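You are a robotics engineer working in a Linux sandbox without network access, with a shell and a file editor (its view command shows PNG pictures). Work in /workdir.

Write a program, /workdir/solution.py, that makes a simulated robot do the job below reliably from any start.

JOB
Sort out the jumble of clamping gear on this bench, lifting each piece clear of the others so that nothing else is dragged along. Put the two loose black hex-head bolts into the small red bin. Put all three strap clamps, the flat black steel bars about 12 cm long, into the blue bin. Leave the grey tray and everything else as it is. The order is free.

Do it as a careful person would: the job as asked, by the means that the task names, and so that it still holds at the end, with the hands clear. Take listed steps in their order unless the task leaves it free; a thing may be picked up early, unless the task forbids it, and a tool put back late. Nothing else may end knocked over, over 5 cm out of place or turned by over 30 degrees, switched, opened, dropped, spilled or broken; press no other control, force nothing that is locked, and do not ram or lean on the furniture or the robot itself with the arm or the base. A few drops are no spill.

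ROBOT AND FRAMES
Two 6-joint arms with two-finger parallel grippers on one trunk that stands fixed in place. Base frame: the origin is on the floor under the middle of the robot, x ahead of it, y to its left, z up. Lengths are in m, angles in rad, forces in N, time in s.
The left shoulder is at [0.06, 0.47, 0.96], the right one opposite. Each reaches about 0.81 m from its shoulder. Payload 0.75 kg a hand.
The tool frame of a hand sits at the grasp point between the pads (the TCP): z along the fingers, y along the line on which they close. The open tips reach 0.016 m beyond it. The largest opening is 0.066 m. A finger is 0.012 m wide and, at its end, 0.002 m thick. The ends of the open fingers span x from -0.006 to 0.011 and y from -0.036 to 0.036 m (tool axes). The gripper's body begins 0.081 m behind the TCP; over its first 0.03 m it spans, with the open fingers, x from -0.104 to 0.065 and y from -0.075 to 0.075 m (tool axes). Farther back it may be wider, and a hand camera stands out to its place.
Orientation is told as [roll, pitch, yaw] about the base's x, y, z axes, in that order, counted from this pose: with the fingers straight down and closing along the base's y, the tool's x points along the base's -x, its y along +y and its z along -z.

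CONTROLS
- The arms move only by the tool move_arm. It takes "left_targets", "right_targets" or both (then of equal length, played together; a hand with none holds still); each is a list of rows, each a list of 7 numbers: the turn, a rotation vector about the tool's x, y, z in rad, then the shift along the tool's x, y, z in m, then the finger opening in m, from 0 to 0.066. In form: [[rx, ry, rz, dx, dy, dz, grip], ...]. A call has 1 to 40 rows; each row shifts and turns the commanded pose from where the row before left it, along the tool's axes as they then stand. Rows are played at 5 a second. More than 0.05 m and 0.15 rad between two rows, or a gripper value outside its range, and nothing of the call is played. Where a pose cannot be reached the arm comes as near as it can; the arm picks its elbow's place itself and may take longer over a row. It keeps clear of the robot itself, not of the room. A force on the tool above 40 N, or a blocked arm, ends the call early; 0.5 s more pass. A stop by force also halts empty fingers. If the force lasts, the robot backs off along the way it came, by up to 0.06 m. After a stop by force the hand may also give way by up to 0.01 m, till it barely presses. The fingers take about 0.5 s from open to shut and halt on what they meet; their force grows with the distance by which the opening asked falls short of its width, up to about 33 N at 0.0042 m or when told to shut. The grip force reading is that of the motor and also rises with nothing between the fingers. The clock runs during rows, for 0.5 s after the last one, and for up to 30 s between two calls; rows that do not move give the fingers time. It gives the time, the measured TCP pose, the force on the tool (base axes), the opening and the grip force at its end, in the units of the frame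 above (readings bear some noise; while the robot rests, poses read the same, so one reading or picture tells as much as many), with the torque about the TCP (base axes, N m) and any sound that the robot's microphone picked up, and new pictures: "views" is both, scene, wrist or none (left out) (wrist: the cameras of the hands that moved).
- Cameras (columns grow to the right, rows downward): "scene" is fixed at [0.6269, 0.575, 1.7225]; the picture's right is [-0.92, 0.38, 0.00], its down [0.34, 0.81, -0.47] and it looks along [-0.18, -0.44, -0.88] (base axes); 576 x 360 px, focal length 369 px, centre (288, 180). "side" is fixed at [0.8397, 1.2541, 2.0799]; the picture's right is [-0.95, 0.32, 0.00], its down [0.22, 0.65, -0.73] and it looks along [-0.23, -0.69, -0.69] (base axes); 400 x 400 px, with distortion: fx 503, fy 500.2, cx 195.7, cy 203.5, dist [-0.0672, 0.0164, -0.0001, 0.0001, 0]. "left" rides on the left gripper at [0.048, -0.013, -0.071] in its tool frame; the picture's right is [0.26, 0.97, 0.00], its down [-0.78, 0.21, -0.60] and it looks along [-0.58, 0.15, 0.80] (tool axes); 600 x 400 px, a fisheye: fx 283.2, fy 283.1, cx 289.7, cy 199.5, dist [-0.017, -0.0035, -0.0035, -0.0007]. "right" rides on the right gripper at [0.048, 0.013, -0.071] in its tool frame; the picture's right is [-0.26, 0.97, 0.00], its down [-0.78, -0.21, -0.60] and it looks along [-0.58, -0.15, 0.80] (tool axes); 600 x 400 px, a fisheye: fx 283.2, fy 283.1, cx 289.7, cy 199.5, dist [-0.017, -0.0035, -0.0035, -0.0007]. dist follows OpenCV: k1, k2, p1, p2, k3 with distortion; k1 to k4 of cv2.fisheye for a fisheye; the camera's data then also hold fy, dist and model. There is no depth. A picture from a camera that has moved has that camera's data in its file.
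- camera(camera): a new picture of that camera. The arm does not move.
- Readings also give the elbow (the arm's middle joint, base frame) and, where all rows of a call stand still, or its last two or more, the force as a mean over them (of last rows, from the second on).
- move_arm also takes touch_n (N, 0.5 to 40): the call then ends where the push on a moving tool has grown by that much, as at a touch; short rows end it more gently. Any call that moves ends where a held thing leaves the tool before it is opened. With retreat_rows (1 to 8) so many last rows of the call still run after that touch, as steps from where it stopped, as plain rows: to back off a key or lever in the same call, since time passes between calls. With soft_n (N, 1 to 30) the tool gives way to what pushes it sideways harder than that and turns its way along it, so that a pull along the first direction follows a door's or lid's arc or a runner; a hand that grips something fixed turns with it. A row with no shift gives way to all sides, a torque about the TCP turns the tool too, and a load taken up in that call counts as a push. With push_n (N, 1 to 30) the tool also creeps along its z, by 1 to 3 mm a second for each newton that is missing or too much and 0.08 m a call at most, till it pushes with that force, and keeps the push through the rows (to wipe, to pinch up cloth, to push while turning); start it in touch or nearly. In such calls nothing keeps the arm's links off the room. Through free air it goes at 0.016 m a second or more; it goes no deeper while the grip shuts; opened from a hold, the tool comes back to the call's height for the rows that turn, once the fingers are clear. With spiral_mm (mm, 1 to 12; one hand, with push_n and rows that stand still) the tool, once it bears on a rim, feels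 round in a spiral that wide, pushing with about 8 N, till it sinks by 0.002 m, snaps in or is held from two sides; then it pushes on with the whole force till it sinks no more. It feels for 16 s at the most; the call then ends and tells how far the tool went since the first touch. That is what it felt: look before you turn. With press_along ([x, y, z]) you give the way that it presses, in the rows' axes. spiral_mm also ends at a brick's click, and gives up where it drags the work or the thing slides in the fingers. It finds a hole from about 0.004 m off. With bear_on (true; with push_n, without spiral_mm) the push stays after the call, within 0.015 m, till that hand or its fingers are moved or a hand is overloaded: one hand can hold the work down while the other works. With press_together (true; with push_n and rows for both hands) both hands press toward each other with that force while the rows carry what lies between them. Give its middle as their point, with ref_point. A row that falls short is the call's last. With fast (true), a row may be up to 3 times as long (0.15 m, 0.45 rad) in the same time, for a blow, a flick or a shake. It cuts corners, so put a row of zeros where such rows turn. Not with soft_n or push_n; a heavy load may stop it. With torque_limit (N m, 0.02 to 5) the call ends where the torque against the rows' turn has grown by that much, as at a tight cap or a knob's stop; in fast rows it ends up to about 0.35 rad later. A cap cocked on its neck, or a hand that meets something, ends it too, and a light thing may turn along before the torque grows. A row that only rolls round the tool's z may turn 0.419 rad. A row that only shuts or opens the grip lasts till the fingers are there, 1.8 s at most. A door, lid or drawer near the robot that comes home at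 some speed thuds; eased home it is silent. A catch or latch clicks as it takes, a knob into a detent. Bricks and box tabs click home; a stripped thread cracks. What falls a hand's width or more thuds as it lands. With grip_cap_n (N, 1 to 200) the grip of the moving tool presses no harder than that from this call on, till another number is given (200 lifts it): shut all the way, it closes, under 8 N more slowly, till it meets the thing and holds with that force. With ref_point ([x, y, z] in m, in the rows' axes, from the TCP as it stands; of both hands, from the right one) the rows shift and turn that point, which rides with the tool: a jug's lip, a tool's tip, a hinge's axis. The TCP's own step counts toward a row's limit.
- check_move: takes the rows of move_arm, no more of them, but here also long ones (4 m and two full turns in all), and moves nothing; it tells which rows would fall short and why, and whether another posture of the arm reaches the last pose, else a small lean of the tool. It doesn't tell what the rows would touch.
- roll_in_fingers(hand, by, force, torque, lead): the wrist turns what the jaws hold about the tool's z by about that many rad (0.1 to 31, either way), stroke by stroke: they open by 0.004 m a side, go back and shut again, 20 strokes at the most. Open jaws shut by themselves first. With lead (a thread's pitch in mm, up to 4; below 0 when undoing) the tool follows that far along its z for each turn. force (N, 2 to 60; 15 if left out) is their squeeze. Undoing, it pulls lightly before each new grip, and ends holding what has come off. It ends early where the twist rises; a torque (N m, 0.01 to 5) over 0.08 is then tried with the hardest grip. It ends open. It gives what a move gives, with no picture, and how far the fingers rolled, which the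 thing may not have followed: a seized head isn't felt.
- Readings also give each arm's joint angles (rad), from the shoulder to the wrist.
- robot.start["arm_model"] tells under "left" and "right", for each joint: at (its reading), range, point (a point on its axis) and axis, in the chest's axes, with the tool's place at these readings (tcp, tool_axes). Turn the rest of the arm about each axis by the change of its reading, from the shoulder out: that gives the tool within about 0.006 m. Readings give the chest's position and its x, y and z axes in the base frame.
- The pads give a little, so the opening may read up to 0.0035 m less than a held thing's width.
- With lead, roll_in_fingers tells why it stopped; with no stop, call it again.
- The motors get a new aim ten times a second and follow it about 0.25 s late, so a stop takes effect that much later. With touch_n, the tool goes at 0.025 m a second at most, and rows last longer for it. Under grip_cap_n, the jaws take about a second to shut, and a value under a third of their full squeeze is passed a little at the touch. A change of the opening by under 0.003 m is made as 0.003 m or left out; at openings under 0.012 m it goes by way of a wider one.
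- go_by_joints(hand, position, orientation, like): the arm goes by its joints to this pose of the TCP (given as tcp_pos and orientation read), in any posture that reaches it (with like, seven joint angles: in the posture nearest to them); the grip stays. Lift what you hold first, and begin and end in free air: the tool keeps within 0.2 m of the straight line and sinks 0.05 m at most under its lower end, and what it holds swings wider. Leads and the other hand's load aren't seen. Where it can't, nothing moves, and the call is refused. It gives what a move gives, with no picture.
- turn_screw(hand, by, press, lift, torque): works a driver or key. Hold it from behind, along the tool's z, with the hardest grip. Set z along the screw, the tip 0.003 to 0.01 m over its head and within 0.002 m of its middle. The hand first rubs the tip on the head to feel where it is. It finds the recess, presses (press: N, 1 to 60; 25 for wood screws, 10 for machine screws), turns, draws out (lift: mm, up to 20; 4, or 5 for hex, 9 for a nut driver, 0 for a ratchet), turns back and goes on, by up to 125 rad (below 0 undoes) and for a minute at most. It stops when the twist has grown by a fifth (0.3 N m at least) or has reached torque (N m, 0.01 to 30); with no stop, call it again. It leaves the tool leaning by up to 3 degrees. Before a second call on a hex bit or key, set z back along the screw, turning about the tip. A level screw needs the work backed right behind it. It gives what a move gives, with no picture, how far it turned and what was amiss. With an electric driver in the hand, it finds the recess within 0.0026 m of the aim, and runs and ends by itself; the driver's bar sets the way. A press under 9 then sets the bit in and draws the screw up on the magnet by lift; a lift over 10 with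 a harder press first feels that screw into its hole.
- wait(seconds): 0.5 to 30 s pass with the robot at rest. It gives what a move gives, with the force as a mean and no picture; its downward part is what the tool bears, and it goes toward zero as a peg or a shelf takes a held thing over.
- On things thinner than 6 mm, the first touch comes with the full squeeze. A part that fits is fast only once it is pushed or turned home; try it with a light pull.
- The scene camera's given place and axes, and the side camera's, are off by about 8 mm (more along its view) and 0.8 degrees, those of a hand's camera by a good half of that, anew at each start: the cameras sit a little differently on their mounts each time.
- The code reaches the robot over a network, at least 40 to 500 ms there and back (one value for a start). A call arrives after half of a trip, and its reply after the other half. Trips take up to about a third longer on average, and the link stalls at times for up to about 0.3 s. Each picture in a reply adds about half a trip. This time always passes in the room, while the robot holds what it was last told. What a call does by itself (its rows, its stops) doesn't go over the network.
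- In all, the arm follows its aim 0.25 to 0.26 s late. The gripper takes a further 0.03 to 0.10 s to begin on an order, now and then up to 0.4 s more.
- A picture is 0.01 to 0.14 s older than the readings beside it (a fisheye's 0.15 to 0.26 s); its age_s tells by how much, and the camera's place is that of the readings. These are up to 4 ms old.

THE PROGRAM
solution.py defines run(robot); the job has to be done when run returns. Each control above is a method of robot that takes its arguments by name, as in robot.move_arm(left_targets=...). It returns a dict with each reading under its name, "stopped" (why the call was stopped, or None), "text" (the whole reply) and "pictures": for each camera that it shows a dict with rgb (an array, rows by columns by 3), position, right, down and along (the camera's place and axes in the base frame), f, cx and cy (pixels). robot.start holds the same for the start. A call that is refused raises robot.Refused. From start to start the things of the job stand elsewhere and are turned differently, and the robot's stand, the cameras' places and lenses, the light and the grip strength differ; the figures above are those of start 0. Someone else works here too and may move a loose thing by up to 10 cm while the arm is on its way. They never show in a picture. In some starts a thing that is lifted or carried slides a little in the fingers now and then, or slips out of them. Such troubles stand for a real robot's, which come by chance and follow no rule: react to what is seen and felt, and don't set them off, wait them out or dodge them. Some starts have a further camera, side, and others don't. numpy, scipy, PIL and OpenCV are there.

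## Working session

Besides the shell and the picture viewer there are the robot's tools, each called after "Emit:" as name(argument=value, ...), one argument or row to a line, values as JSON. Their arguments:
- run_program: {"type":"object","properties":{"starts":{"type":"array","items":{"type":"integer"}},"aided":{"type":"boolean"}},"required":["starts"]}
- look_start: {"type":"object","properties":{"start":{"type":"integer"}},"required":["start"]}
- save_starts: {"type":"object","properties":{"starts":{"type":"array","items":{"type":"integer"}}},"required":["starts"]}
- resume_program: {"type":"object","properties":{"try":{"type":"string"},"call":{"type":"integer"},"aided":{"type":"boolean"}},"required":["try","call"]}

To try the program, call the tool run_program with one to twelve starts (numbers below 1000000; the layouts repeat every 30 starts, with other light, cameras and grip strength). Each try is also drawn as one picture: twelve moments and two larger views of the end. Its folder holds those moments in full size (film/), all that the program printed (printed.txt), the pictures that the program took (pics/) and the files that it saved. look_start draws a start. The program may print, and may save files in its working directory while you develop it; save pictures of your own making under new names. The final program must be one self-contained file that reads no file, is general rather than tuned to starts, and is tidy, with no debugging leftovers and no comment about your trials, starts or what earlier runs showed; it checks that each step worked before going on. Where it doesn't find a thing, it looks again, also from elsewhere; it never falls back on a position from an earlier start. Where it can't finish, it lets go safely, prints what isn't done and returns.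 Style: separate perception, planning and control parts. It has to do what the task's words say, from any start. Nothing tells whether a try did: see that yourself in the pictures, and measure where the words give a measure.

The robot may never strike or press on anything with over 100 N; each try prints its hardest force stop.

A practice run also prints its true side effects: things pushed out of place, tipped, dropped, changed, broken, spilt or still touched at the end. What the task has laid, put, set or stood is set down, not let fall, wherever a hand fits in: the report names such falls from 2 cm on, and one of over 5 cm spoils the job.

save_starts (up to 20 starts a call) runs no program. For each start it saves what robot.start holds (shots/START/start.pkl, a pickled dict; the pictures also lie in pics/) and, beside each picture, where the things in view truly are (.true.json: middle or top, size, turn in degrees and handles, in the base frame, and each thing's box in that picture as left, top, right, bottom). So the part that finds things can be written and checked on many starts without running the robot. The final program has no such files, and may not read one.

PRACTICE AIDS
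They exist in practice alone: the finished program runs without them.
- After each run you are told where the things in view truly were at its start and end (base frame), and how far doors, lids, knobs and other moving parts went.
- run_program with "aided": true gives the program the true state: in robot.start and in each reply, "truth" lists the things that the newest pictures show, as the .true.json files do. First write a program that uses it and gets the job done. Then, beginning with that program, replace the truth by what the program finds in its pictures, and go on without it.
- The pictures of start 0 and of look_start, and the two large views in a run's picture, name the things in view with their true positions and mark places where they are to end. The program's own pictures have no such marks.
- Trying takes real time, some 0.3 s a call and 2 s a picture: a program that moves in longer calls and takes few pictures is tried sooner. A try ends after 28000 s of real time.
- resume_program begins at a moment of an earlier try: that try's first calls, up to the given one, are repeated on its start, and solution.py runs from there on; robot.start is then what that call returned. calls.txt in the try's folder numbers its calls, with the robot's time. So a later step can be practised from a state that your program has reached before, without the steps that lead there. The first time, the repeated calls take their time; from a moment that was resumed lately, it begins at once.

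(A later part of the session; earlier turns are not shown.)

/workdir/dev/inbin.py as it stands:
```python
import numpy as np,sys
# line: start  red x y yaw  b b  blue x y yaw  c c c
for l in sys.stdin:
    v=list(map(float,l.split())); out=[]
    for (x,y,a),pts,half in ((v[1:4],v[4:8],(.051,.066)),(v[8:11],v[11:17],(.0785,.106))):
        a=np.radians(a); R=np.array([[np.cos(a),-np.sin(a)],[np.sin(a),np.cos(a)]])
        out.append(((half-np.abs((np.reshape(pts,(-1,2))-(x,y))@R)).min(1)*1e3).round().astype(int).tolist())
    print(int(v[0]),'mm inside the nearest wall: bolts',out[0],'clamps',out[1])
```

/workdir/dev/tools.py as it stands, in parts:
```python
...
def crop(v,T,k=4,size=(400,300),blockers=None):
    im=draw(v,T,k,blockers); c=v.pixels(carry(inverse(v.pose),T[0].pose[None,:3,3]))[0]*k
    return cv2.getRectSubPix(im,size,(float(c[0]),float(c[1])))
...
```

View /workdir/runs/064_start295/film.png

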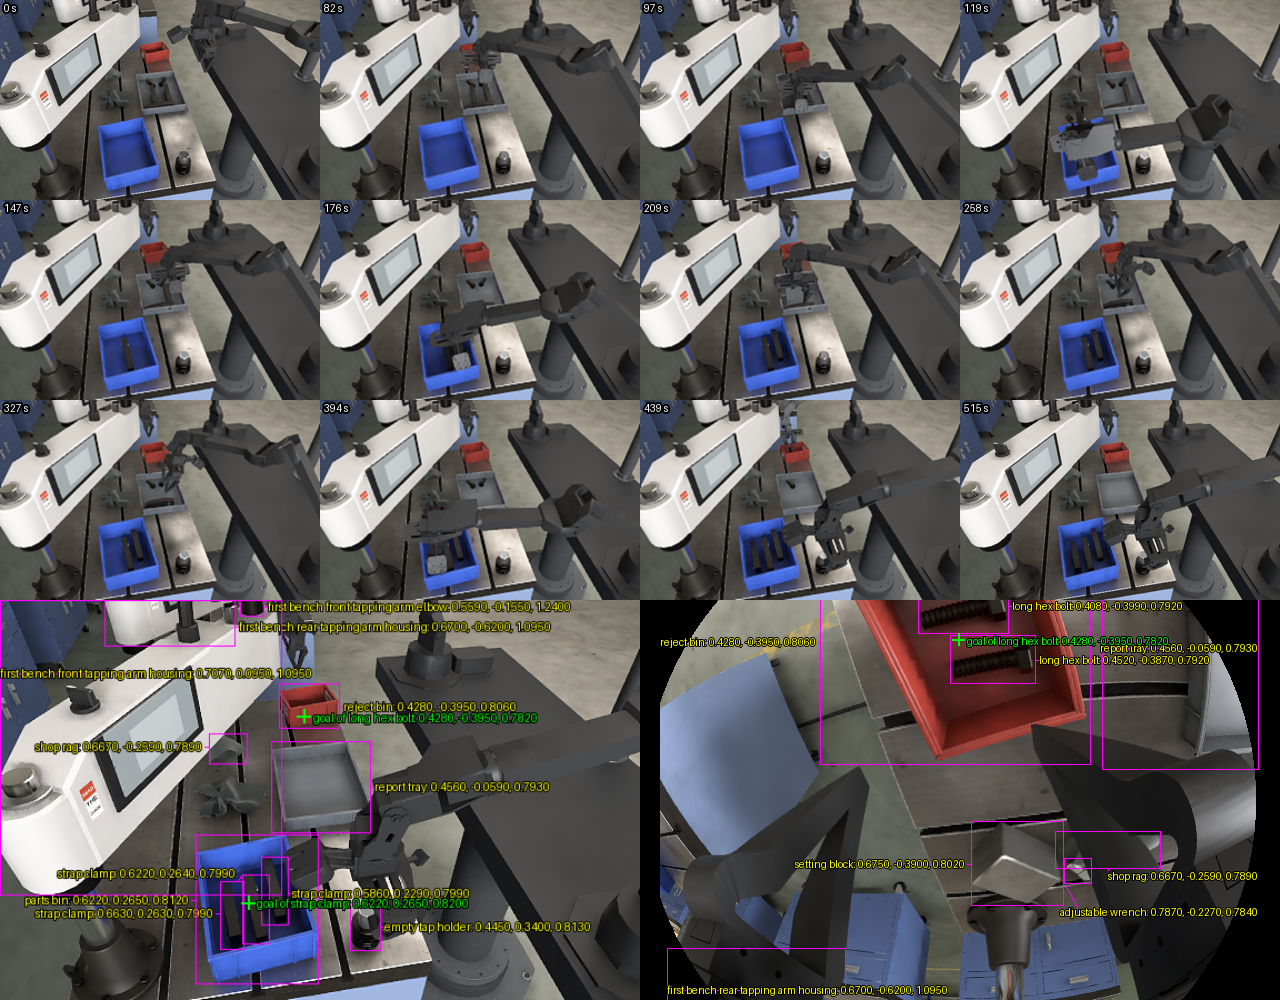

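Emit:
run_program(
  starts=[296,297,298,299,300,301,302],
)

```text
start 296: the program ran to its end; ended at 343 s after 136 calls; force stops 0; side effects: none; picture: runs/065_start296/film.png
truly, at the start (base frame, m): long hex bolt middle [0.375, -0.085, 0.791], turned -120.0 degrees; reject bin middle [0.45, -0.287, 0.806], turned -156.0 degrees; long hex bolt middle [0.438, -0.08, 0.791], turned -70.0 degrees; strap clamp middle [0.424, 0.097, 0.799], turned 180.0 degrees; parts bin middle [0.57, 0.326, 0.812], turned 147.0 degrees; strap clamp middle [0.375, 0.024, 0.799], turned -90.0 degrees; strap clamp middle [0.438, 0.024, 0.799], turned -90.0 degrees; first bench front tapping arm lower bar middle [0.293, 0.0, 1.335], turned to -0.0 degrees (shut 9.0, open -56.0); first bench front tapping arm gas spring rod middle [0.454, -0.016, 1.283], turned to -0.0 degrees (shut -80.0, open 80.0); first bench front tapping arm elbow middle [0.509, -0.105, 1.24], turned to -0.0 degrees (shut -64.0, open 236.0); first bench front tapping arm gas spring middle [0.363, 0.029, 1.385], slid to -0.0 (shut -0.12, open 0.12); report tray middle [0.405, -0.01, 0.793], turned -90.0 degrees; first bench front tapping arm housing middle [0.657, 0.145, 1.095], turned to 0.0 degrees (shut -110.0, open 110.0); first bench front tapping arm upper bar middle [0.297, -0.001, 1.431], turned to -0.0 degrees (shut -61.0, open 14.0); empty tap holder middle [0.395, 0.39, 0.813], turned 180.0 degrees; empty tap holder middle [-0.01, 0.149, 1.273], turned -180.0 degrees
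truly, at the end (base frame, m): long hex bolt middle [0.439, -0.265, 0.792], turned -158.0 degrees; reject bin middle [0.452, -0.291, 0.806], turned -155.0 degrees; long hex bolt middle [0.463, -0.302, 0.792], turned -134.0 degrees; strap clamp middle [0.556, 0.373, 0.799], turned -114.0 degrees; parts bin middle [0.571, 0.326, 0.812], turned 147.0 degrees; strap clamp middle [0.628, 0.321, 0.799], turned -113.0 degrees; strap clamp middle [0.573, 0.326, 0.799], turned -125.0 degrees; empty tap holder middle [0.395, 0.39, 0.813], turned 180.0 degrees; setting block middle [0.625, -0.34, 0.802], turned -132.0 degrees; first bench rear tapping arm housing middle [0.62, -0.57, 1.095], turned to 0.0 degrees (shut -110.0, open 110.0); shop rag middle [0.617, -0.209, 0.789], its own corners [[0.656, -0.14, 0.787], [0.57, -0.192, 0.777], [0.645, -0.28, 0.777], [0.561, -0.197, 0.777]], 40% lying open; first bench rear tapping arm power switch middle [0.718, -0.449, 1.19], turned to 0.0 degrees (shut 0.0, open 90.0); first bench front tapping arm housing middle [0.657, 0.145, 1.095], turned to 0.0 degrees (shut -110.0, open 110.0); adjustable wrench middle [0.737, -0.177, 0.784], turned -140.0 degrees; first bench front tapping arm power switch middle [0.733, 0.28, 1.19], turned to 0.0 degrees (shut 0.0, open 90.0); report tray middle [0.406, -0.015, 0.793], turned -90.0 degrees
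truly, parts that move: first bench front tapping arm lower bar turns from 9 (shut) to -56 (open) degrees: -0 at the start, -0 to -0 on the way, -0 at the end; first bench front tapping arm gas spring rod turns from -80 (shut) to 80 (open) degrees: -0 at the start, -0 to -0 on the way, -0 at the end; first bench front tapping arm elbow turns from -64 (shut) to 236 (open) degrees: -0 at the start, -0 to -0 on the way, -0 at the end; first bench front tapping arm gas spring slides from -120 (shut) to 120 (open) mm: -0 at the start, -0 to -0 on the way, -0 at the end; first bench front tapping arm housing turns from -110 (shut) to 110 (open) degrees: 0 at the start, 0 to 0 on the way, 0 at the end; first bench front tapping arm upper bar turns from -61 (shut) to 14 (open) degrees: -0 at the start, -0 to -0 on the way, -0 at the end; first bench rear tapping arm housing turns from -110 (shut) to 110 (open) degrees: 0 at the start, 0 to 0 on the way, 0 at the end; first bench rear tapping arm power switch turns from 0 (shut) to 90 (open) degrees: 0 at the start, 0 to 0 on the way, 0 at the end
Setback: the strap clamp is not where it was seen before

start 297: the program ran to its end; ended at 356 s after 138 calls; force stops 0; side effects: none; picture: runs/065_start297/film.png
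truly, at the start (base frame, m): long hex bolt middle [0.375, -0.085, 0.791], turned -120.0 degrees; reject bin middle [0.439, -0.386, 0.806], turned 93.0 degrees; long hex bolt middle [0.438, -0.08, 0.791], turned -70.0 degrees; strap clamp middle [0.424, 0.097, 0.799], turned 180.0 degrees; parts bin middle [0.451, 0.233, 0.812], turned 81.0 degrees; strap clamp middle [0.375, 0.024, 0.799], turned -90.0 degrees; strap clamp middle [0.438, 0.024, 0.799], turned -90.0 degrees; first bench front tapping arm elbow middle [0.509, -0.105, 1.24], turned to -0.0 degrees (shut -64.0, open 236.0); report tray middle [0.405, -0.01, 0.793], turned -90.0 degrees; first bench front tapping arm gas spring rod middle [0.454, -0.016, 1.283], turned to -0.0 degrees (shut -80.0, open 80.0); first bench front tapping arm lower bar middle [0.293, 0.0, 1.335], turned to -0.0 degrees (shut 9.0, open -56.0); first bench front tapping arm housing middle [0.657, 0.145, 1.095], turned to 0.0 degrees (shut -110.0, open 110.0); empty tap holder middle [0.395, 0.39, 0.813], turned 180.0 degrees; empty tap holder middle [-0.01, 0.149, 1.273], turned 180.0 degrees; shop rag middle [0.617, -0.209, 0.789], its own corners [[0.656, -0.14, 0.787], [0.57, -0.193, 0.777], [0.645, -0.281, 0.777], [0.561, -0.198, 0.777]], 40% lying open; shop rag middle [0.617, -0.001, 0.787], its own corners [[0.665, 0.032, 0.777], [0.585, -0.011, 0.777], [0.52, -0.04, 0.777], [0.692, -0.05, 0.777]], 49% lying open
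truly, at the end (base frame, m): long hex bolt middle [0.415, -0.39, 0.792], turned -96.0 degrees; reject bin middle [0.439, -0.386, 0.806], turned 93.0 degrees; long hex bolt middle [0.463, -0.38, 0.792], turned -106.0 degrees; strap clamp middle [0.391, 0.24, 0.799], turned -87.0 degrees; parts bin middle [0.451, 0.233, 0.812], turned 81.0 degrees; strap clamp middle [0.488, 0.264, 0.799], turned 171.0 degrees; strap clamp middle [0.48, 0.227, 0.799], turned 171.0 degrees; empty tap holder middle [0.395, 0.39, 0.813], turned 180.0 degrees; setting block middle [0.625, -0.34, 0.802], turned -132.0 degrees; shop rag middle [0.617, -0.209, 0.789], its own corners [[0.656, -0.14, 0.787], [0.57, -0.193, 0.777], [0.645, -0.281, 0.777], [0.561, -0.198, 0.777]], 40% lying open; first bench rear tapping arm housing middle [0.62, -0.57, 1.095], turned to 0.0 degrees (shut -110.0, open 110.0); adjustable wrench middle [0.737, -0.177, 0.784], turned -140.0 degrees; first bench front tapping arm housing middle [0.657, 0.145, 1.095], turned to 0.0 degrees (shut -110.0, open 110.0); report tray middle [0.405, -0.011, 0.793], turned -90.0 degrees; first bench rear tapping arm power switch middle [0.717, -0.45, 1.19], turned to 0.0 degrees (shut 0.0, open 90.0); first bench front tapping arm power switch middle [0.733, 0.28, 1.19], turned to 0.0 degrees (shut 0.0, open 90.0)
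truly, parts that move: first bench front tapping arm elbow turns from -64 (shut) to 236 (open) degrees: -0 at the start, -0 to -0 on the way, -0 at the end; first bench front tapping arm gas spring rod turns from -80 (shut) to 80 (open) degrees: -0 at the start, -0 to -0 on the way, -0 at the end; first bench front tapping arm lower bar turns from 9 (shut) to -56 (open) degrees: -0 at the start, -0 to -0 on the way, -0 at the end; first bench front tapping arm housing turns from -110 (shut) to 110 (open) degrees: 0 at the start, 0 to 0 on the way, 0 at the end; first bench rear tapping arm housing turns from -110 (shut) to 110 (open) degrees: 0 at the start, 0 to 0 on the way, 0 at the end; first bench right drawer slides from 0 (shut) to 380 (open) mm: 0 at the start, 0 to 0 on the way, 0 at the end; first bench left drawer slides from 0 (shut) to 380 (open) mm: 0 at the start, 0 to 0 on the way, 0 at the end; first bench rear tapping arm power switch turns from 0 (shut) to 90 (open) degrees: 0 at the start, 0 to 0 on the way, 0 at the end

start 298: the program ran to its end; ended at 391 s after 131 calls; force stops 0; side effects: none; picture: runs/065_start298/film.png
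truly, at the start (base frame, m): long hex bolt middle [0.375, -0.085, 0.791], turned -120.0 degrees; reject bin middle [0.388, -0.269, 0.806], turned 25.0 degrees; long hex bolt middle [0.438, -0.08, 0.791], turned -70.0 degrees; strap clamp middle [0.424, 0.097, 0.799], turned 180.0 degrees; parts bin middle [0.633, 0.182, 0.812], turned 123.0 degrees; strap clamp middle [0.375, 0.024, 0.799], turned -90.0 degrees; strap clamp middle [0.438, 0.024, 0.799], turned -90.0 degrees; first bench front tapping arm elbow middle [0.509, -0.105, 1.24], turned to -0.0 degrees (shut -64.0, open 236.0); first bench front tapping arm lower bar middle [0.293, 0.0, 1.335], turned to -0.0 degrees (shut 9.0, open -56.0); first bench front tapping arm gas spring rod middle [0.454, -0.016, 1.283], turned to -0.0 degrees (shut -80.0, open 80.0); report tray middle [0.405, -0.01, 0.793], turned -90.0 degrees; first bench front tapping arm gas spring middle [0.363, 0.029, 1.385], slid to -0.0 (shut -0.12, open 0.12); first bench front tapping arm housing middle [0.657, 0.145, 1.095], turned to 0.0 degrees (shut -110.0, open 110.0); empty tap holder middle [-0.01, 0.149, 1.273], turned -180.0 degrees; first bench front tapping arm upper bar middle [0.297, -0.001, 1.431], turned to -0.0 degrees (shut -61.0, open 14.0); empty tap holder middle [0.395, 0.39, 0.813], turned 180.0 degrees
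truly, at the end (base frame, m): long hex bolt middle [0.377, -0.242, 0.792], turned -143.0 degrees; reject bin middle [0.388, -0.266, 0.806], turned 26.0 degrees; long hex bolt middle [0.398, -0.281, 0.792], turned -132.0 degrees; strap clamp middle [0.651, 0.195, 0.799], turned 132.0 degrees; parts bin middle [0.633, 0.182, 0.812], turned 123.0 degrees; strap clamp middle [0.585, 0.148, 0.799], turned -57.0 degrees; strap clamp middle [0.619, 0.171, 0.799], turned -37.0 degrees; empty tap holder middle [0.395, 0.39, 0.813], turned 180.0 degrees; setting block middle [0.625, -0.34, 0.802], turned -132.0 degrees; shop rag middle [0.617, -0.209, 0.789], its own corners [[0.656, -0.14, 0.787], [0.57, -0.192, 0.777], [0.645, -0.28, 0.777], [0.561, -0.197, 0.777]], 40% lying open; first bench rear tapping arm housing middle [0.62, -0.57, 1.095], turned to 0.0 degrees (shut -110.0, open 110.0); adjustable wrench middle [0.737, -0.177, 0.784], turned -140.0 degrees; first bench front tapping arm housing middle [0.657, 0.145, 1.095], turned to 0.0 degrees (shut -110.0, open 110.0); report tray middle [0.406, -0.01, 0.793], turned -90.0 degrees; first bench rear tapping arm power switch middle [0.718, -0.449, 1.19], turned to 0.0 degrees (shut 0.0, open 90.0); first bench front tapping arm power switch middle [0.733, 0.28, 1.19], turned to 0.0 degrees (shut 0.0, open 90.0)
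truly, parts that move: first bench front tapping arm elbow turns from -64 (shut) to 236 (open) degrees: -0 at the start, -0 to -0 on the way, -0 at the end; first bench front tapping arm lower bar turns from 9 (shut) to -56 (open) degrees: -0 at the start, -0 to -0 on the way, -0 at the end; first bench front tapping arm gas spring rod turns from -80 (shut) to 80 (open) degrees: -0 at the start, -0 to -0 on the way, -0 at the end; first bench front tapping arm gas spring slides from -120 (shut) to 120 (open) mm: -0 at the start, -0 to -0 on the way, -0 at the end; first bench front tapping arm housing turns from -110 (shut) to 110 (open) degrees: 0 at the start, 0 to 0 on the way, 0 at the end; first bench front tapping arm upper bar turns from -61 (shut) to 14 (open) degrees: -0 at the start, -0 to -0 on the way, -0 at the end; first bench rear tapping arm housing turns from -110 (shut) to 110 (open) degrees: 0 at the start, 0 to 0 on the way, 0 at the end; first bench right drawer slides from 0 (shut) to 380 (open) mm: 0 at the start, 0 to 0 on the way, 0 at the end

start 299: the program ran to its end; ended at 456 s after 150 calls; force stops 0; side effects: none; picture: runs/065_start299/film.png
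truly, at the start (base frame, m): long hex bolt middle [0.425, -0.135, 0.791], turned -120.0 degrees; reject bin middle [0.457, -0.431, 0.806], turned -157.0 degrees; long hex bolt middle [0.488, -0.13, 0.791], turned -70.0 degrees; strap clamp middle [0.474, 0.047, 0.799], turned 180.0 degrees; parts bin middle [0.655, 0.144, 0.812], turned 11.0 degrees; strap clamp middle [0.425, -0.026, 0.799], turned -90.0 degrees; strap clamp middle [0.488, -0.026, 0.799], turned -90.0 degrees; first bench front tapping arm elbow middle [0.559, -0.155, 1.24], turned to -0.0 degrees (shut -64.0, open 236.0); first bench front tapping arm gas spring rod middle [0.504, -0.066, 1.283], turned to -0.0 degrees (shut -80.0, open 80.0); report tray middle [0.455, -0.06, 0.793], turned -90.0 degrees; first bench front tapping arm lower bar middle [0.343, -0.05, 1.335], turned to -0.0 degrees (shut 9.0, open -56.0); empty tap holder middle [0.445, 0.34, 0.813], turned 180.0 degrees; first bench front tapping arm gas spring middle [0.413, -0.021, 1.385], slid to -0.0 (shut -0.12, open 0.12); first bench front tapping arm housing middle [0.707, 0.095, 1.095], turned to 0.0 degrees (shut -110.0, open 110.0); empty tap holder middle [0.04, 0.098, 1.273], turned 180.0 degrees; first bench front tapping arm upper bar middle [0.346, -0.051, 1.431], turned to -0.0 degrees (shut -61.0, open 14.0)
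truly, at the end (base frame, m): long hex bolt middle [0.448, -0.407, 0.792], turned -157.0 degrees; reject bin middle [0.457, -0.431, 0.806], turned -157.0 degrees; long hex bolt middle [0.462, -0.448, 0.792], turned -157.0 degrees; strap clamp middle [0.682, 0.176, 0.799], turned 117.0 degrees; parts bin middle [0.649, 0.143, 0.812], turned 11.0 degrees; strap clamp middle [0.626, 0.138, 0.799], turned -59.0 degrees; strap clamp middle [0.644, 0.169, 0.799], turned -60.0 degrees; empty tap holder middle [0.445, 0.34, 0.813], turned 180.0 degrees; setting block middle [0.675, -0.39, 0.802], turned -132.0 degrees; shop rag middle [0.667, -0.259, 0.789], its own corners [[0.706, -0.19, 0.787], [0.62, -0.243, 0.777], [0.695, -0.331, 0.777], [0.611, -0.248, 0.777]], 40% lying open; first bench rear tapping arm housing middle [0.67, -0.62, 1.095], turned to 0.0 degrees (shut -110.0, open 110.0); adjustable wrench middle [0.787, -0.227, 0.784], turned -140.0 degrees; first bench front tapping arm elbow middle [0.559, -0.155, 1.24], turned to -0.0 degrees (shut -64.0, open 236.0); first bench rear tapping arm power switch middle [0.767, -0.5, 1.19], turned to 0.0 degrees (shut 0.0, open 90.0); report tray middle [0.448, -0.026, 0.793], turned -88.0 degrees; first bench front tapping arm housing middle [0.707, 0.095, 1.095], turned to 0.0 degrees (shut -110.0, open 110.0)
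truly, parts that move: first bench front tapping arm elbow turns from -64 (shut) to 236 (open) degrees: -0 at the start, -0 to -0 on the way, -0 at the end; first bench front tapping arm gas spring rod turns from -80 (shut) to 80 (open) degrees: -0 at the start, -0 to -0 on the way, -0 at the end; first bench front tapping arm lower bar turns from 9 (shut) to -56 (open) degrees: -0 at the start, -0 to -0 on the way, -0 at the end; first bench front tapping arm gas spring slides from -120 (shut) to 120 (open) mm: -0 at the start, -0 to -0 on the way, -0 at the end; first bench front tapping arm housing turns from -110 (shut) to 110 (open) degrees: 0 at the start, 0 to 0 on the way, 0 at the end; first bench front tapping arm upper bar turns from -61 (shut) to 14 (open) degrees: -0 at the start, -0 to -0 on the way, -0 at the end; first bench rear tapping arm housing turns from -110 (shut) to 110 (open) degrees: 0 at the start, 0 to 0 on the way, 0 at the end; first bench right drawer slides from 0 (shut) to 380 (open) mm: 0 at the start, 0 to 0 on the way, 0 at the end

start 300: the program ran to its end; ended at 367 s after 131 calls; force stops 0; side effects: none; picture: runs/065_start300/film.png
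truly, at the start (base frame, m): long hex bolt middle [0.425, -0.085, 0.791], turned -120.0 degrees; reject bin middle [0.435, -0.23, 0.806], turned -171.0 degrees; long hex bolt middle [0.488, -0.08, 0.791], turned -70.0 degrees; strap clamp middle [0.474, 0.097, 0.799], turned 180.0 degrees; parts bin middle [0.64, 0.284, 0.812], turned -160.0 degrees; strap clamp middle [0.425, 0.024, 0.799], turned -90.0 degrees; strap clamp middle [0.488, 0.024, 0.799], turned -90.0 degrees; report tray middle [0.455, -0.01, 0.793], turned -90.0 degrees; first bench front tapping arm elbow middle [0.559, -0.105, 1.24], turned to -0.0 degrees (shut -64.0, open 236.0); first bench front tapping arm gas spring rod middle [0.504, -0.016, 1.283], turned to -0.0 degrees (shut -80.0, open 80.0); empty tap holder middle [0.445, 0.39, 0.813], turned 180.0 degrees; first bench front tapping arm lower bar middle [0.343, 0.0, 1.335], turned to -0.0 degrees (shut 9.0, open -56.0); first bench front tapping arm housing middle [0.707, 0.145, 1.095], turned to 0.0 degrees (shut -110.0, open 110.0); first bench front tapping arm gas spring middle [0.413, 0.029, 1.385], slid to -0.0 (shut -0.12, open 0.12); empty tap holder middle [0.04, 0.148, 1.273], turned 180.0 degrees; first bench front tapping arm upper bar middle [0.347, -0.001, 1.431], turned to -0.0 degrees (shut -61.0, open 14.0)
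truly, at the end (base frame, m): long hex bolt middle [0.439, -0.247, 0.791], turned -168.0 degrees; reject bin middle [0.435, -0.23, 0.806], turned -171.0 degrees; long hex bolt middle [0.431, -0.211, 0.792], turned 3.0 degrees; strap clamp middle [0.671, 0.322, 0.799], turned 120.0 degrees; parts bin middle [0.64, 0.284, 0.812], turned -160.0 degrees; strap clamp middle [0.607, 0.266, 0.799], turned -70.0 degrees; strap clamp middle [0.643, 0.281, 0.799], turned -59.0 degrees; empty tap holder middle [0.445, 0.39, 0.813], turned 180.0 degrees; setting block middle [0.675, -0.34, 0.802], turned -132.0 degrees; first bench rear tapping arm housing middle [0.67, -0.57, 1.095], turned to 0.0 degrees (shut -110.0, open 110.0); shop rag middle [0.667, -0.209, 0.789], its own corners [[0.706, -0.14, 0.787], [0.62, -0.193, 0.777], [0.695, -0.281, 0.777], [0.611, -0.198, 0.777]], 40% lying open; first bench front tapping arm housing middle [0.707, 0.145, 1.095], turned to 0.0 degrees (shut -110.0, open 110.0); first bench rear tapping arm power switch middle [0.767, -0.45, 1.19], turned to 0.0 degrees (shut 0.0, open 90.0); adjustable wrench middle [0.787, -0.177, 0.784], turned -140.0 degrees; first bench front tapping arm power switch middle [0.783, 0.28, 1.19], turned to 0.0 degrees (shut 0.0, open 90.0); report tray middle [0.456, -0.011, 0.793], turned -90.0 degrees
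truly, parts that move: first bench front tapping arm elbow turns from -64 (shut) to 236 (open) degrees: -0 at the start, -0 to -0 on the way, -0 at the end; first bench front tapping arm gas spring rod turns from -80 (shut) to 80 (open) degrees: -0 at the start, -0 to -0 on the way, -0 at the end; first bench front tapping arm lower bar turns from 9 (shut) to -56 (open) degrees: -0 at the start, -0 to -0 on the way, -0 at the end; first bench front tapping arm housing turns from -110 (shut) to 110 (open) degrees: 0 at the start, 0 to 0 on the way, 0 at the end; first bench front tapping arm gas spring slides from -120 (shut) to 120 (open) mm: -0 at the start, -0 to -0 on the way, -0 at the end; first bench front tapping arm upper bar turns from -61 (shut) to 14 (open) degrees: -0 at the start, -0 to -0 on the way, -0 at the end; first bench rear tapping arm housing turns from -110 (shut) to 110 (open) degrees: 0 at the start, 0 to 0 on the way, 0 at the end; first bench right drawer slides from 0 (shut) to 380 (open) mm: 0 at the start, 0 to 0 on the way, 0 at the end

start 301: the program ran to its end; ended at 327 s after 130 calls; force stops 0; side effects: none; picture: runs/065_start301/film.png
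truly, at the start (base frame, m): long hex bolt middle [0.375, -0.035, 0.791], turned -120.0 degrees; reject bin middle [0.347, -0.189, 0.806], turned 102.0 degrees; long hex bolt middle [0.438, -0.03, 0.791], turned -70.0 degrees; strap clamp middle [0.424, 0.147, 0.799], turned 180.0 degrees; parts bin middle [0.618, 0.356, 0.812], turned 28.0 degrees; strap clamp middle [0.375, 0.074, 0.799], turned -90.0 degrees; strap clamp middle [0.438, 0.074, 0.799], turned -90.0 degrees; first bench front tapping arm housing middle [0.657, 0.195, 1.095], turned to 0.0 degrees (shut -110.0, open 110.0); first bench front tapping arm elbow middle [0.509, -0.055, 1.24], turned to -0.0 degrees (shut -64.0, open 236.0); first bench front tapping arm lower bar middle [0.293, 0.05, 1.335], turned to -0.0 degrees (shut 9.0, open -56.0); empty tap holder middle [0.395, 0.44, 0.813], turned 180.0 degrees; first bench front tapping arm gas spring rod middle [0.454, 0.034, 1.283], turned to -0.0 degrees (shut -80.0, open 80.0); first bench front tapping arm gas spring middle [0.363, 0.079, 1.385], slid to -0.0 (shut -0.12, open 0.12); first bench front tapping arm power switch middle [0.734, 0.33, 1.19], turned to 0.0 degrees (shut 0.0, open 90.0); report tray middle [0.405, 0.04, 0.793], turned -90.0 degrees; first bench front tapping arm upper bar middle [0.297, 0.049, 1.431], turned to -0.0 degrees (shut -61.0, open 14.0)
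truly, at the end (base frame, m): long hex bolt middle [0.371, -0.18, 0.792], turned -68.0 degrees; reject bin middle [0.351, -0.19, 0.806], turned 105.0 degrees; long hex bolt middle [0.329, -0.194, 0.791], turned -75.0 degrees; strap clamp middle [0.589, 0.412, 0.799], turned -132.0 degrees; parts bin middle [0.618, 0.356, 0.812], turned 28.0 degrees; strap clamp middle [0.6, 0.313, 0.799], turned -62.0 degrees; strap clamp middle [0.636, 0.331, 0.799], turned -52.0 degrees; empty tap holder middle [0.395, 0.44, 0.813], turned 180.0 degrees; setting block middle [0.625, -0.29, 0.802], turned -132.0 degrees; first bench rear tapping arm housing middle [0.62, -0.52, 1.095], turned to 0.0 degrees (shut -110.0, open 110.0); shop rag middle [0.617, -0.159, 0.789], its own corners [[0.656, -0.09, 0.787], [0.57, -0.143, 0.777], [0.645, -0.231, 0.777], [0.561, -0.148, 0.777]], 40% lying open; first bench front tapping arm housing middle [0.657, 0.195, 1.095], turned to 0.0 degrees (shut -110.0, open 110.0); first bench left drawer middle [0.45, 0.266, 0.602], slid to 0.0 (shut 0.0, open 0.38); first bench rear tapping arm power switch middle [0.717, -0.4, 1.19], turned to 0.0 degrees (shut 0.0, open 90.0); first bench front tapping arm power switch middle [0.734, 0.33, 1.19], turned to 0.0 degrees (shut 0.0, open 90.0); first bench right drawer middle [0.45, -0.166, 0.602], slid to 0.0 (shut 0.0, open 0.38)
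truly, parts that move: first bench front tapping arm housing turns from -110 (shut) to 110 (open) degrees: 0 at the start, 0 to 0 on the way, 0 at the end; first bench front tapping arm elbow turns from -64 (shut) to 236 (open) degrees: -0 at the start, -0 to -0 on the way, -0 at the end; first bench front tapping arm lower bar turns from 9 (shut) to -56 (open) degrees: -0 at the start, -0 to -0 on the way, -0 at the end; first bench front tapping arm gas spring rod turns from -80 (shut) to 80 (open) degrees: -0 at the start, -0 to -0 on the way, -0 at the end; first bench front tapping arm gas spring slides from -120 (shut) to 120 (open) mm: -0 at the start, -0 to -0 on the way, -0 at the end; first bench front tapping arm power switch turns from 0 (shut) to 90 (open) degrees: 0 at the start, 0 to 0 on the way, 0 at the end; first bench front tapping arm upper bar turns from -61 (shut) to 14 (open) degrees: -0 at the start, -0 to -0 on the way, -0 at the end; first bench rear tapping arm housing turns from -110 (shut) to 110 (open) degrees: 0 at the start, 0 to 0 on the way, 0 at the end

start 302: the program ran to its end; ended at 463 s after 153 calls; force stops 0; side effects: none; picture: runs/065_start302/film.png
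truly, at the start (base frame, m): long hex bolt middle [0.375, -0.085, 0.791], turned -120.0 degrees; reject bin middle [0.412, -0.341, 0.806], turned 18.0 degrees; long hex bolt middle [0.438, -0.08, 0.791], turned -70.0 degrees; strap clamp middle [0.424, 0.097, 0.799], turned 180.0 degrees; parts bin middle [0.667, 0.209, 0.812], turned -113.0 degrees; strap clamp middle [0.375, 0.024, 0.799], turned -90.0 degrees; strap clamp middle [0.438, 0.024, 0.799], turned -90.0 degrees; first bench front tapping arm elbow middle [0.509, -0.105, 1.24], turned to -0.0 degrees (shut -64.0, open 236.0); first bench front tapping arm gas spring rod middle [0.454, -0.016, 1.283], turned to -0.0 degrees (shut -80.0, open 80.0); first bench front tapping arm lower bar middle [0.293, 0.0, 1.335], turned to -0.0 degrees (shut 9.0, open -56.0); report tray middle [0.405, -0.01, 0.793], turned -90.0 degrees; first bench front tapping arm gas spring middle [0.363, 0.029, 1.385], slid to -0.0 (shut -0.12, open 0.12); first bench front tapping arm housing middle [0.657, 0.145, 1.095], turned to 0.0 degrees (shut -110.0, open 110.0); empty tap holder middle [-0.01, 0.149, 1.273], turned -180.0 degrees; first bench front tapping arm upper bar middle [0.297, -0.001, 1.431], turned to -0.0 degrees (shut -61.0, open 14.0); empty tap holder middle [0.395, 0.39, 0.813], turned 180.0 degrees
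truly, at the end (base frame, m): long hex bolt middle [0.409, -0.315, 0.792], turned -162.0 degrees; reject bin middle [0.415, -0.343, 0.806], turned 16.0 degrees; long hex bolt middle [0.419, -0.362, 0.792], turned 8.0 degrees; strap clamp middle [0.655, 0.251, 0.799], turned 166.0 degrees; parts bin middle [0.666, 0.208, 0.812], turned -113.0 degrees; strap clamp middle [0.632, 0.182, 0.799], turned -33.0 degrees; strap clamp middle [0.638, 0.213, 0.799], turned -27.0 degrees; empty tap holder middle [0.395, 0.39, 0.813], turned 180.0 degrees; setting block middle [0.625, -0.34, 0.802], turned -132.0 degrees; first bench rear tapping arm housing middle [0.62, -0.57, 1.095], turned to 0.0 degrees (shut -110.0, open 110.0); shop rag middle [0.617, -0.209, 0.789], its own corners [[0.656, -0.14, 0.787], [0.57, -0.192, 0.777], [0.645, -0.28, 0.777], [0.561, -0.197, 0.777]], 40% lying open; first bench front tapping arm housing middle [0.657, 0.145, 1.095], turned to -0.0 degrees (shut -110.0, open 110.0); first bench rear tapping arm power switch middle [0.718, -0.449, 1.19], turned to 0.0 degrees (shut 0.0, open 90.0); adjustable wrench middle [0.737, -0.177, 0.784], turned -140.0 degrees; first bench front tapping arm power switch middle [0.733, 0.28, 1.19], turned to 0.0 degrees (shut 0.0, open 90.0); report tray middle [0.406, -0.011, 0.793], turned -90.0 degrees
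truly, parts that move: first bench front tapping arm elbow turns from -64 (shut) to 236 (open) degrees: -0 at the start, -0 to -0 on the way, 0 at the end; first bench front tapping arm gas spring rod turns from -80 (shut) to 80 (open) degrees: -0 at the start, -0 to -0 on the way, -0 at the end; first bench front tapping arm lower bar turns from 9 (shut) to -56 (open) degrees: -0 at the start, -0 to -0 on the way, -0 at the end; first bench front tapping arm gas spring slides from -120 (shut) to 120 (open) mm: -0 at the start, -0 to -0 on the way, -0 at the end; first bench front tapping arm housing turns from -110 (shut) to 110 (open) degrees: 0 at the start, 0 to 0 on the way, -0 at the end; first bench front tapping arm upper bar turns from -61 (shut) to 14 (open) degrees: -0 at the start, -0 to -0 on the way, -0 at the end; first bench rear tapping arm housing turns from -110 (shut) to 110 (open) degrees: 0 at the start, 0 to 0 on the way, 0 at the end; first bench right drawer slides from 0 (shut) to 380 (open) mm: 0 at the start, 0 to 0 on the way, 0 at the end
Setback: the strap clamp slipped out
```

```bash
cd /workdir; for s in 296 297 298 299 300 301 302; do echo "== $s"; cat runs/065_start$s/printed.txt | head -20; done
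python3 dev/inbin.py <<'E'
296 0.452 -0.291 -155 0.439 -0.265 0.463 -0.302 0.571 0.326 147 0.556 0.373 0.628 0.321 0.573 0.326
297 0.439 -0.386 93 0.415 -0.39 0.463 -0.38 0.451 0.233 81 0.391 0.24 0.488 0.264 0.48 0.227
298 0.388 -0.266 26 0.377 -0.242 0.398 -0.281 0.633 0.182 123 0.651 0.195 0.585 0.148 0.619 0.171
299 0.457 -0.431 -157 0.448 -0.407 0.462 -0.448 0.649 0.143 11 0.682 0.176 0.626 0.138 0.644 0.169
300 0.435 -0.23 -171 0.439 -0.247 0.431 -0.211 0.64 0.284 -160 0.671 0.322 0.607 0.266 0.643 0.281
301 0.351 -0.19 105 0.371 -0.18 0.329 -0.194 0.618 0.356 28 0.589 0.412 0.6 0.313 0.636 0.331
302 0.415 -0.343 16 0.409 -0.315 0.419 -0.362 0.666 0.208 -113 0.655 0.251 0.632 0.182 0.638 0.213
E
ls runs/065_start299 runs/065_start299/pics | head -120; cat runs/065_start299/calls.txt | cut -c1-150
```

```text
== 296
Setback: the strap clamp is not where it was seen before
== 297
== 298
== 299
== 300
== 301
== 302
Setback: the strap clamp slipped out
296 mm inside the nearest wall: bolts [37, 46] clamps [40, 28, 77]
297 mm inside the nearest wall: bolts [42, 42] clamps [46, 42, 76]
298 mm inside the nearest wall: bolts [40, 48] clamps [77, 47, 77]
299 mm inside the nearest wall: bolts [40, 48] clamps [40, 55, 78]
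300 mm inside the nearest wall: bolts [49, 47] clamps [36, 41, 77]
301 mm inside the nearest wall: bolts [44, 44] clamps [43, 42, 74]
302 mm inside the nearest wall: bolts [37, 47] clamps [43, 41, 72]
runs/065_start299:
calls.txt
film
film.png
pics
printed.txt
solution.py

runs/065_start299/pics:
000_left.json
000_left.png
000_right.json
000_right.png
000_scene.json
000_scene.png
000_side.json
000_side.png
006_left.json
006_left.png
009_left.json
009_left.png
013_left.json
013_left.png
016_left.json
016_left.png
021_left.json
021_left.png
023_left.json
023_left.png
026_left.json
026_left.png
038_left.json
038_left.png
042_left.json
042_left.png
045_left.json
045_left.png
047_left.json
047_left.png
052_left.json
052_left.png
054_left.json
054_left.png
056_left.json
056_left.png
067_left.json
067_left.png
071_left.json
071_left.png
073_left.json
073_left.png
087_left.json
087_left.png
089_left.json
089_left.png
093_left.json
093_left.png
096_left.json
096_left.png
099_left.json
099_left.png
103_left.json
103_left.png
106_left.json
106_left.png
108_left.json
108_left.png
121_left.json
121_left.png
123_left.json
123_left.png
128_right.json
128_right.png
130_right.json
130_right.png
135_right.json
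135_right.png
137_right.json
137_right.png
139_right.json
139_right.png
150_right.json
150_right.png
152_right.json
152_right.png
155_right.json
155_right.png
159_right.json
159_right.png
162_right.json
162_right.png
164_right.json
164_right.png
175_right.json
175_right.png
1 26.6 s move_arm
2 35.4 s move_arm
3 36.9 s move_arm
4 37.0 s camera
5 41.8 s move_arm
6 42.0 s camera
7 80.7 s move_arm
8 83.4 s move_arm
9 83.5 s camera
10 86.2 s move_arm
11 86.3 s camera
12 89.0 s move_arm
13 90.5 s move_arm
14 93.0 s move_arm
15 93.2 s camera
16 97.4 s move_arm
17 97.5 s camera
18 103.7 s move_arm
19 103.8 s camera
20 108.1 s move_arm
21 110.7 s move_arm
22 112.0 s move_arm
23 113.1 s move_arm
24 114.3 s move_arm
25 115.4 s move_arm
26 116.8 s move_arm
27 119.5 s move_arm
28 121.0 s move_arm
29 121.2 s camera
30 133.8 s move_arm
31 134.7 s move_arm
32 134.8 s camera
33 153.2 s move_arm
34 153.4 s camera
35 155.6 s move_arm
36 155.8 s camera
37 158.3 s move_arm
38 159.7 s move_arm
39 162.2 s move_arm
40 162.3 s camera
41 166.1 s move_arm
42 166.2 s camera
43 169.4 s move_arm
44 169.6 s camera
45 173.5 s move_arm
46 175.2 s move_arm
47 176.9 s move_arm
48 178.5 s move_arm
49 179.6 s move_arm
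50 181.1 s move_arm
51 182.9 s move_arm
52 184.6 s move_arm
53 184.8 s camera
54 213.4 s move_arm
55 220.4 s move_arm
56 220.6 s camera
57 222.9 s move_arm
58 223.1 s camera
59 225.2 s move_arm
60 226.7 s move_arm
61 227.9 s move_arm
62 229.4 s move_arm
63 230.5 s move_arm
64 231.6 s move_arm
65 232.6 s move_arm
66 233.7 s move_arm
67 235.1 s move_arm
68 236.6 s move_arm
69 265.8 s move_arm
70 266.0 s camera
71 268.2 s move_arm
72 268.4 s camera
73 270.8 s move_arm
74 272.3 s move_arm
75 274.7 s move_arm
76 274.9 s camera
77 283.8 s move_arm
78 283.9 s camera
79 297.0 s move_arm
80 298.6 s move_arm
81 298.8 s camera
82 308.6 s move_arm
83 310.4 s move_arm
84 310.6 s camera
85 315.2 s move_arm
86 315.4 s camera
87 320.4 s move_arm
88 320.6 s camera
89 325.1 s move_arm
90 327.6 s move_arm
91 328.8 s move_arm
92 329.8 s move_arm
93 331.0 s move_arm
94 332.1 s move_arm
95 333.4 s move_arm
96 334.4 s move_arm
97 335.7 s move_arm
98 339.2 s move_arm
99 340.6 s move_arm
100 340.8 s camera
101 347.8 s move_arm
102 347.9 s camera
103 353.9 s move_arm
104 364.8 s move_arm
105 365.6 s move_arm
106 365.8 s camera
107 369.1 s move_arm
108 369.2 s camera
109 373.4 s move_arm
110 374.9 s move_arm
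111 377.4 s move_arm
112 377.5 s camera
113 384.2 s move_arm
114 384.4 s camera
115 388.2 s move_arm
116 388.3 s camera
117 392.0 s move_arm
118 393.6 s move_arm
119 394.7 s move_arm
120 395.8 s move_arm
121 396.8 s move_arm
122 397.9 s move_arm
123 399.4 s move_arm
124 401.7 s move_arm
125 403.1 s move_arm
126 403.3 s camera
127 412.2 s move_arm
128 412.4 s camera
129 415.2 s move_arm
130 415.4 s camera
131 418.1 s move_arm
132 419.9 s move_arm
133 422.6 s move_arm
134 422.7 s camera
135 431.9 s move_arm
136 433.7 s move_arm
137 433.9 s camera
138 437.0 s move_arm
139 437.1 s camera
140 441.0 s move_arm
141 442.7 s move_arm
142 443.8 s move_arm
143 444.8 s move_arm
144 446.1 s move_arm
145 447.2 s move_arm
146 448.6 s move_arm
147 450.9 s move_arm
148 452.4 s move_arm
149 452.5 s camera
150 455.4 s move_arm
```

View /workdir/runs/065_start299/film.png

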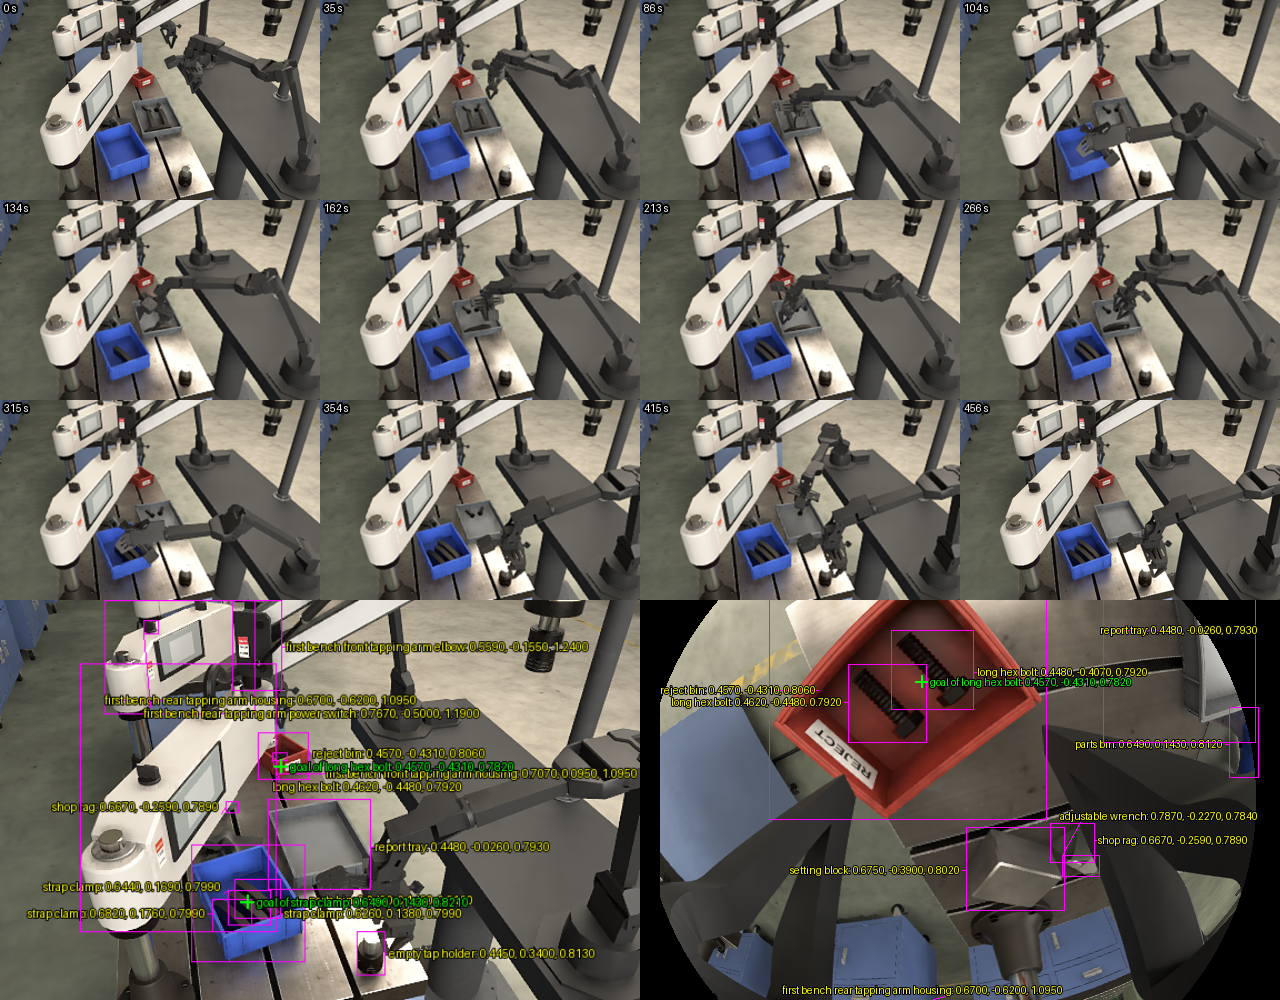

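```bash
cd /workdir && ls runs/065_start299/film && python3 - <<'E'
from PIL import Image, ImageDraw
import glob
fs=sorted(glob.glob('runs/065_start299/film/*'))
print([ (f.split('/')[-1],Image.open(f).size) for f in fs])
E
sed -n 1,60p dev/z21.py
```

```text
00_0s.png
01_35s.png
02_86s.png
03_104s.png
04_134s.png
05_162s.png
06_213s.png
07_266s.png
08_315s.png
09_354s.png
10_415s.png
11_456s.png
[('00_0s.png', (640, 400)), ('01_35s.png', (640, 400)), ('02_86s.png', (640, 400)), ('03_104s.png', (640, 400)), ('04_134s.png', (640, 400)), ('05_162s.png', (640, 400)), ('06_213s.png', (640, 400)), ('07_266s.png', (640, 400)), ('08_315s.png', (640, 400)), ('09_354s.png', (640, 400)), ('10_415s.png', (640, 400)), ('11_456s.png', (640, 400))]
"""z21.py run lastpic: the real Job with kinematic moves, fed with a clean run's pictures; states with a load -> z21.pkl"""
from y6 import *
import sol
name,last=sys.argv[1],int(sys.argv[2]); D='/workdir/runs/%s/pics/'%name
def pic(f): p=json.load(open(D+f+'.json')); p['rgb']=np.array(Image.open(D+f+'.png').convert('RGB')); return p
class R:
    class Refused(Exception): pass
    start=dict(start(int(name.split('start')[1])%30))
R.start['pictures']={c:pic('000_'+c) for c in ('scene','side','left','right') if os.path.exists(D+'000_%s.png'%c)}
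NOM={s:inverse(read_pose(start(0),s))@View(start(0)['pictures'][s]).pose for s in ('left','right')}
for s in NOM:
    p=View(R.start['pictures'][s]).pose@inverse(NOM[s]); R.start[s+'_tcp_pos']=p[:3,3]; R.start[s+'_orientation']=Rotation.from_matrix(p[:3,:3]@FINGERS_DOWN).as_euler('xyz')
job=Job(R()); sc=job.scene; fs=[f[:-4] for f in sorted(os.listdir(D)) if f.endswith('png') and f[:3]!='000']; S=[]; cur=['']
class Done(BaseException): pass
def mk(w):
    h=w.hand; tk=w.take
    def follow(path,pace=BRISK,may_touch=False):
        if h.load and may_touch and lowest(h.arm.tool_pose(path[-1])@h.load.pose,h.load.shape.corners)<BENCH_TOP+.002: return .005*UP
        h.joints=np.array(path[-1]); h.reading=h.motors.tool_pose(h.joints)
        if not h.load and h.opening>0: h.width=h.opening
        return np.zeros(3)
    def grip(o): h.opening=o; h.width=o or w.gw-.0003
    def picture():
        f=cur[0]=fs.pop(0)
        if int(f[:3])>last: raise Done
        p=pic(f); r=View(p).pose@inverse(NOM[h.side]); g=gap_between(r,h.reading); print(f,'off %d mm %.2f'%(1e3*g[0],g[1]),'WRONG SIDE'*(f[4:]!=h.side),flush=True)
        h.reading=r; h.joints=h.motors.joints(r); return p
    def take(p,g): w.gw=g.width; print('  take',where(p.pose)); tk(p,g)
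    h.follow,h.grip,h.picture,w.take=follow,grip,picture,take
for w in job.workers: mk(w)
PC=sol.plan_carry
def pc(arm,q,load,*a,**k):
    r=PC(arm,q,load,*a,**k)
    if job.active.hand.load:
        print('  carry',k.get('duck'),I(load.pose[:3,3]),r and '%.1f %s'%(r.cost,where(arm.tool_pose(r.way_down[-1])@load.pose)),'| bin',where(sc.blue_bin.pose),'beam',where(sc.beam.pose),[where(t.pose) for t in sc.presumed() if t.shape is CLAMP],flush=True)
        S.append(dict(pic=cur[0],side=job.active.hand.side,offset=arm.offset,joints=q,load=load.pose,lie=load.lie,things=[(t.name,t.pose) for t in sc.presumed()]))
    return r
sol.plan_carry=pc
try: job.run()
except Done: pass
pickle.dump(S,open('z21.pkl','wb'))
```

```bash
cd /workdir && python3 - <<'E'
from PIL import Image, ImageDraw
import glob
fs=sorted(glob.glob('runs/065_start299/film/*'))
W=Image.new('RGB',(1440,1080))
for i,f in enumerate(fs):
    im=Image.open(f).convert('RGB').crop((220,160,400,340)).resize((360,360),Image.LANCZOS)
    d=ImageDraw.Draw(im); d.text((4,4),f.split('/')[-1],fill='yellow'); d.line((0,228,360,228),fill='lime')
    W.paste(im,(360*(i%4),360*(i//4)))
W.save('/tmp/t299.png')
E
export OMP_NUM_THREADS=1; cd dev && dev_ok=1 && PYTHONPATH=/workdir/dev:$PYTHONPATH timeout 560 python3 z21.py 065_start299 123 2>&1 | cut -c1-260
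```

```text
006_left off 3 mm 0.01 
009_left off 2 mm 0.00 
  take [489 -29 796] 89
013_left off 7 mm 0.01 
016_left off 0 mm 0.00 
021_left off 7 mm 0.01 
  carry 0.0 [-4  0 11] 10.2 [652 170 803] 120 | bin [655 143 776] 100 beam [ 543 -192  776] -119 ['[472  48 796] 0', '[426 -28 797] 90']
023_left off 41 mm 0.21 
  carry 0.0 [-6  0 10] 11.6 [652 170 805] 120 | bin [655 143 776] 100 beam [ 543 -192  776] -119 ['[472  49 796] 0', '[426 -27 797] 90']
026_left off 44 mm 0.29 
  carry 0.0 [-6  0  9] 5.4 [652 170 805] 120 | bin [655 143 776] 100 beam [ 543 -192  776] -119 ['[473  49 797] 0', '[426 -27 797] 89']
038_left off 8 mm 0.09 
  carry 0.0 [-6  0 10] 5.4 [654 171 804] 119 | bin [656 145 776] 100 beam [ 543 -192  776] -119 ['[472  48 797] 0', '[426 -27 797] 89']
042_left off 70 mm 1.82 
  take [426 -27 797] 89
045_left off 2 mm 0.24 
047_left off 2 mm 0.24 
052_left off 7 mm 0.22 
  carry 0.0 [ 1  0 13] 9.7 [690 178 804] 120 | bin [657 145 776] 101 beam [ 543 -191  776] -119 ['[473  49 797] 0', '[656 170 796] 120']
054_left off 2 mm 0.01 
  carry 0.0 [ 1  0 13] 8.0 [622 135 797] 120 | bin [657 145 776] 101 beam [ 543 -191  776] -119 ['[473  49 797] 0', '[656 169 796] 120']
056_left off 5 mm 0.06 
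  carry 0.0 [ 1  0 18] 6.9 [621 135 797] 120 | bin [657 145 776] 100 beam [ 543 -191  776] -119 ['[473  48 797] 0', '[655 169 796] 120']
067_left off 5 mm 0.01 
  take [473  48 797] 0
071_left off 3 mm 0.01 
073_left off 1 mm 0.01 
  take [473  29 796] 0
087_left off 6 mm 0.01 
089_left off 1 mm 0.00 
093_left off 2 mm 0.01 
  carry 0.0 [-3  2 15] 7.8 [679 180 809] -70 z[0.18 0.18 0.97] | bin [657 145 776] 100 beam [ 543 -191  776] -119 ['[629 137 796] 121', '[648 168 796] 119']
096_left off 14 mm 0.13 
  carry 0.0 [ 0  1 15] 7.5 [677 180 803] -69 | bin [657 145 776] 100 beam [ 543 -191  776] -119 ['[629 137 796] 121', '[648 168 796] 119']
099_left off 15 mm 0.06 
  carry 0.0 [ 0  1 15] 6.1 [690 182 809] -70 z[0.18 0.18 0.97] | bin [657 145 776] 100 beam [ 543 -191  776] -119 ['[629 137 796] 121', '[648 168 796] 119']
103_left off 9 mm 0.12 
  carry 0.0 [ 1  0 14] 6.2 [680 158 807] -59 z[0.17 0.09 0.98] | bin [661 123 776] 101 beam [ 543 -192  776] -119 ['[633 116 796] 121', '[652 147 796] 119']
106_left off 63 mm 0.41 
  carry 0.0 [ 1  0 14] 5.8 [693 160 809] -70 z[0.19 0.17 0.97] | bin [661 123 776] 101 beam [ 543 -192  776] -119 ['[636 110 797] 122', '[653 147 796] 120']
108_left off 15 mm 0.21 
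121_left off 21 mm 2.21 
123_left off 114 mm 0.98 
AttributeError: 'R' object has no attribute 'camera'
AttributeError: 'R' object has no attribute 'camera'
AttributeError: 'R' object has no attribute 'camera'
AttributeError: 'R' object has no attribute 'camera'
AttributeError: 'R' object has no attribute 'camera'
AttributeError: 'R' object has no attribute 'camera'
```

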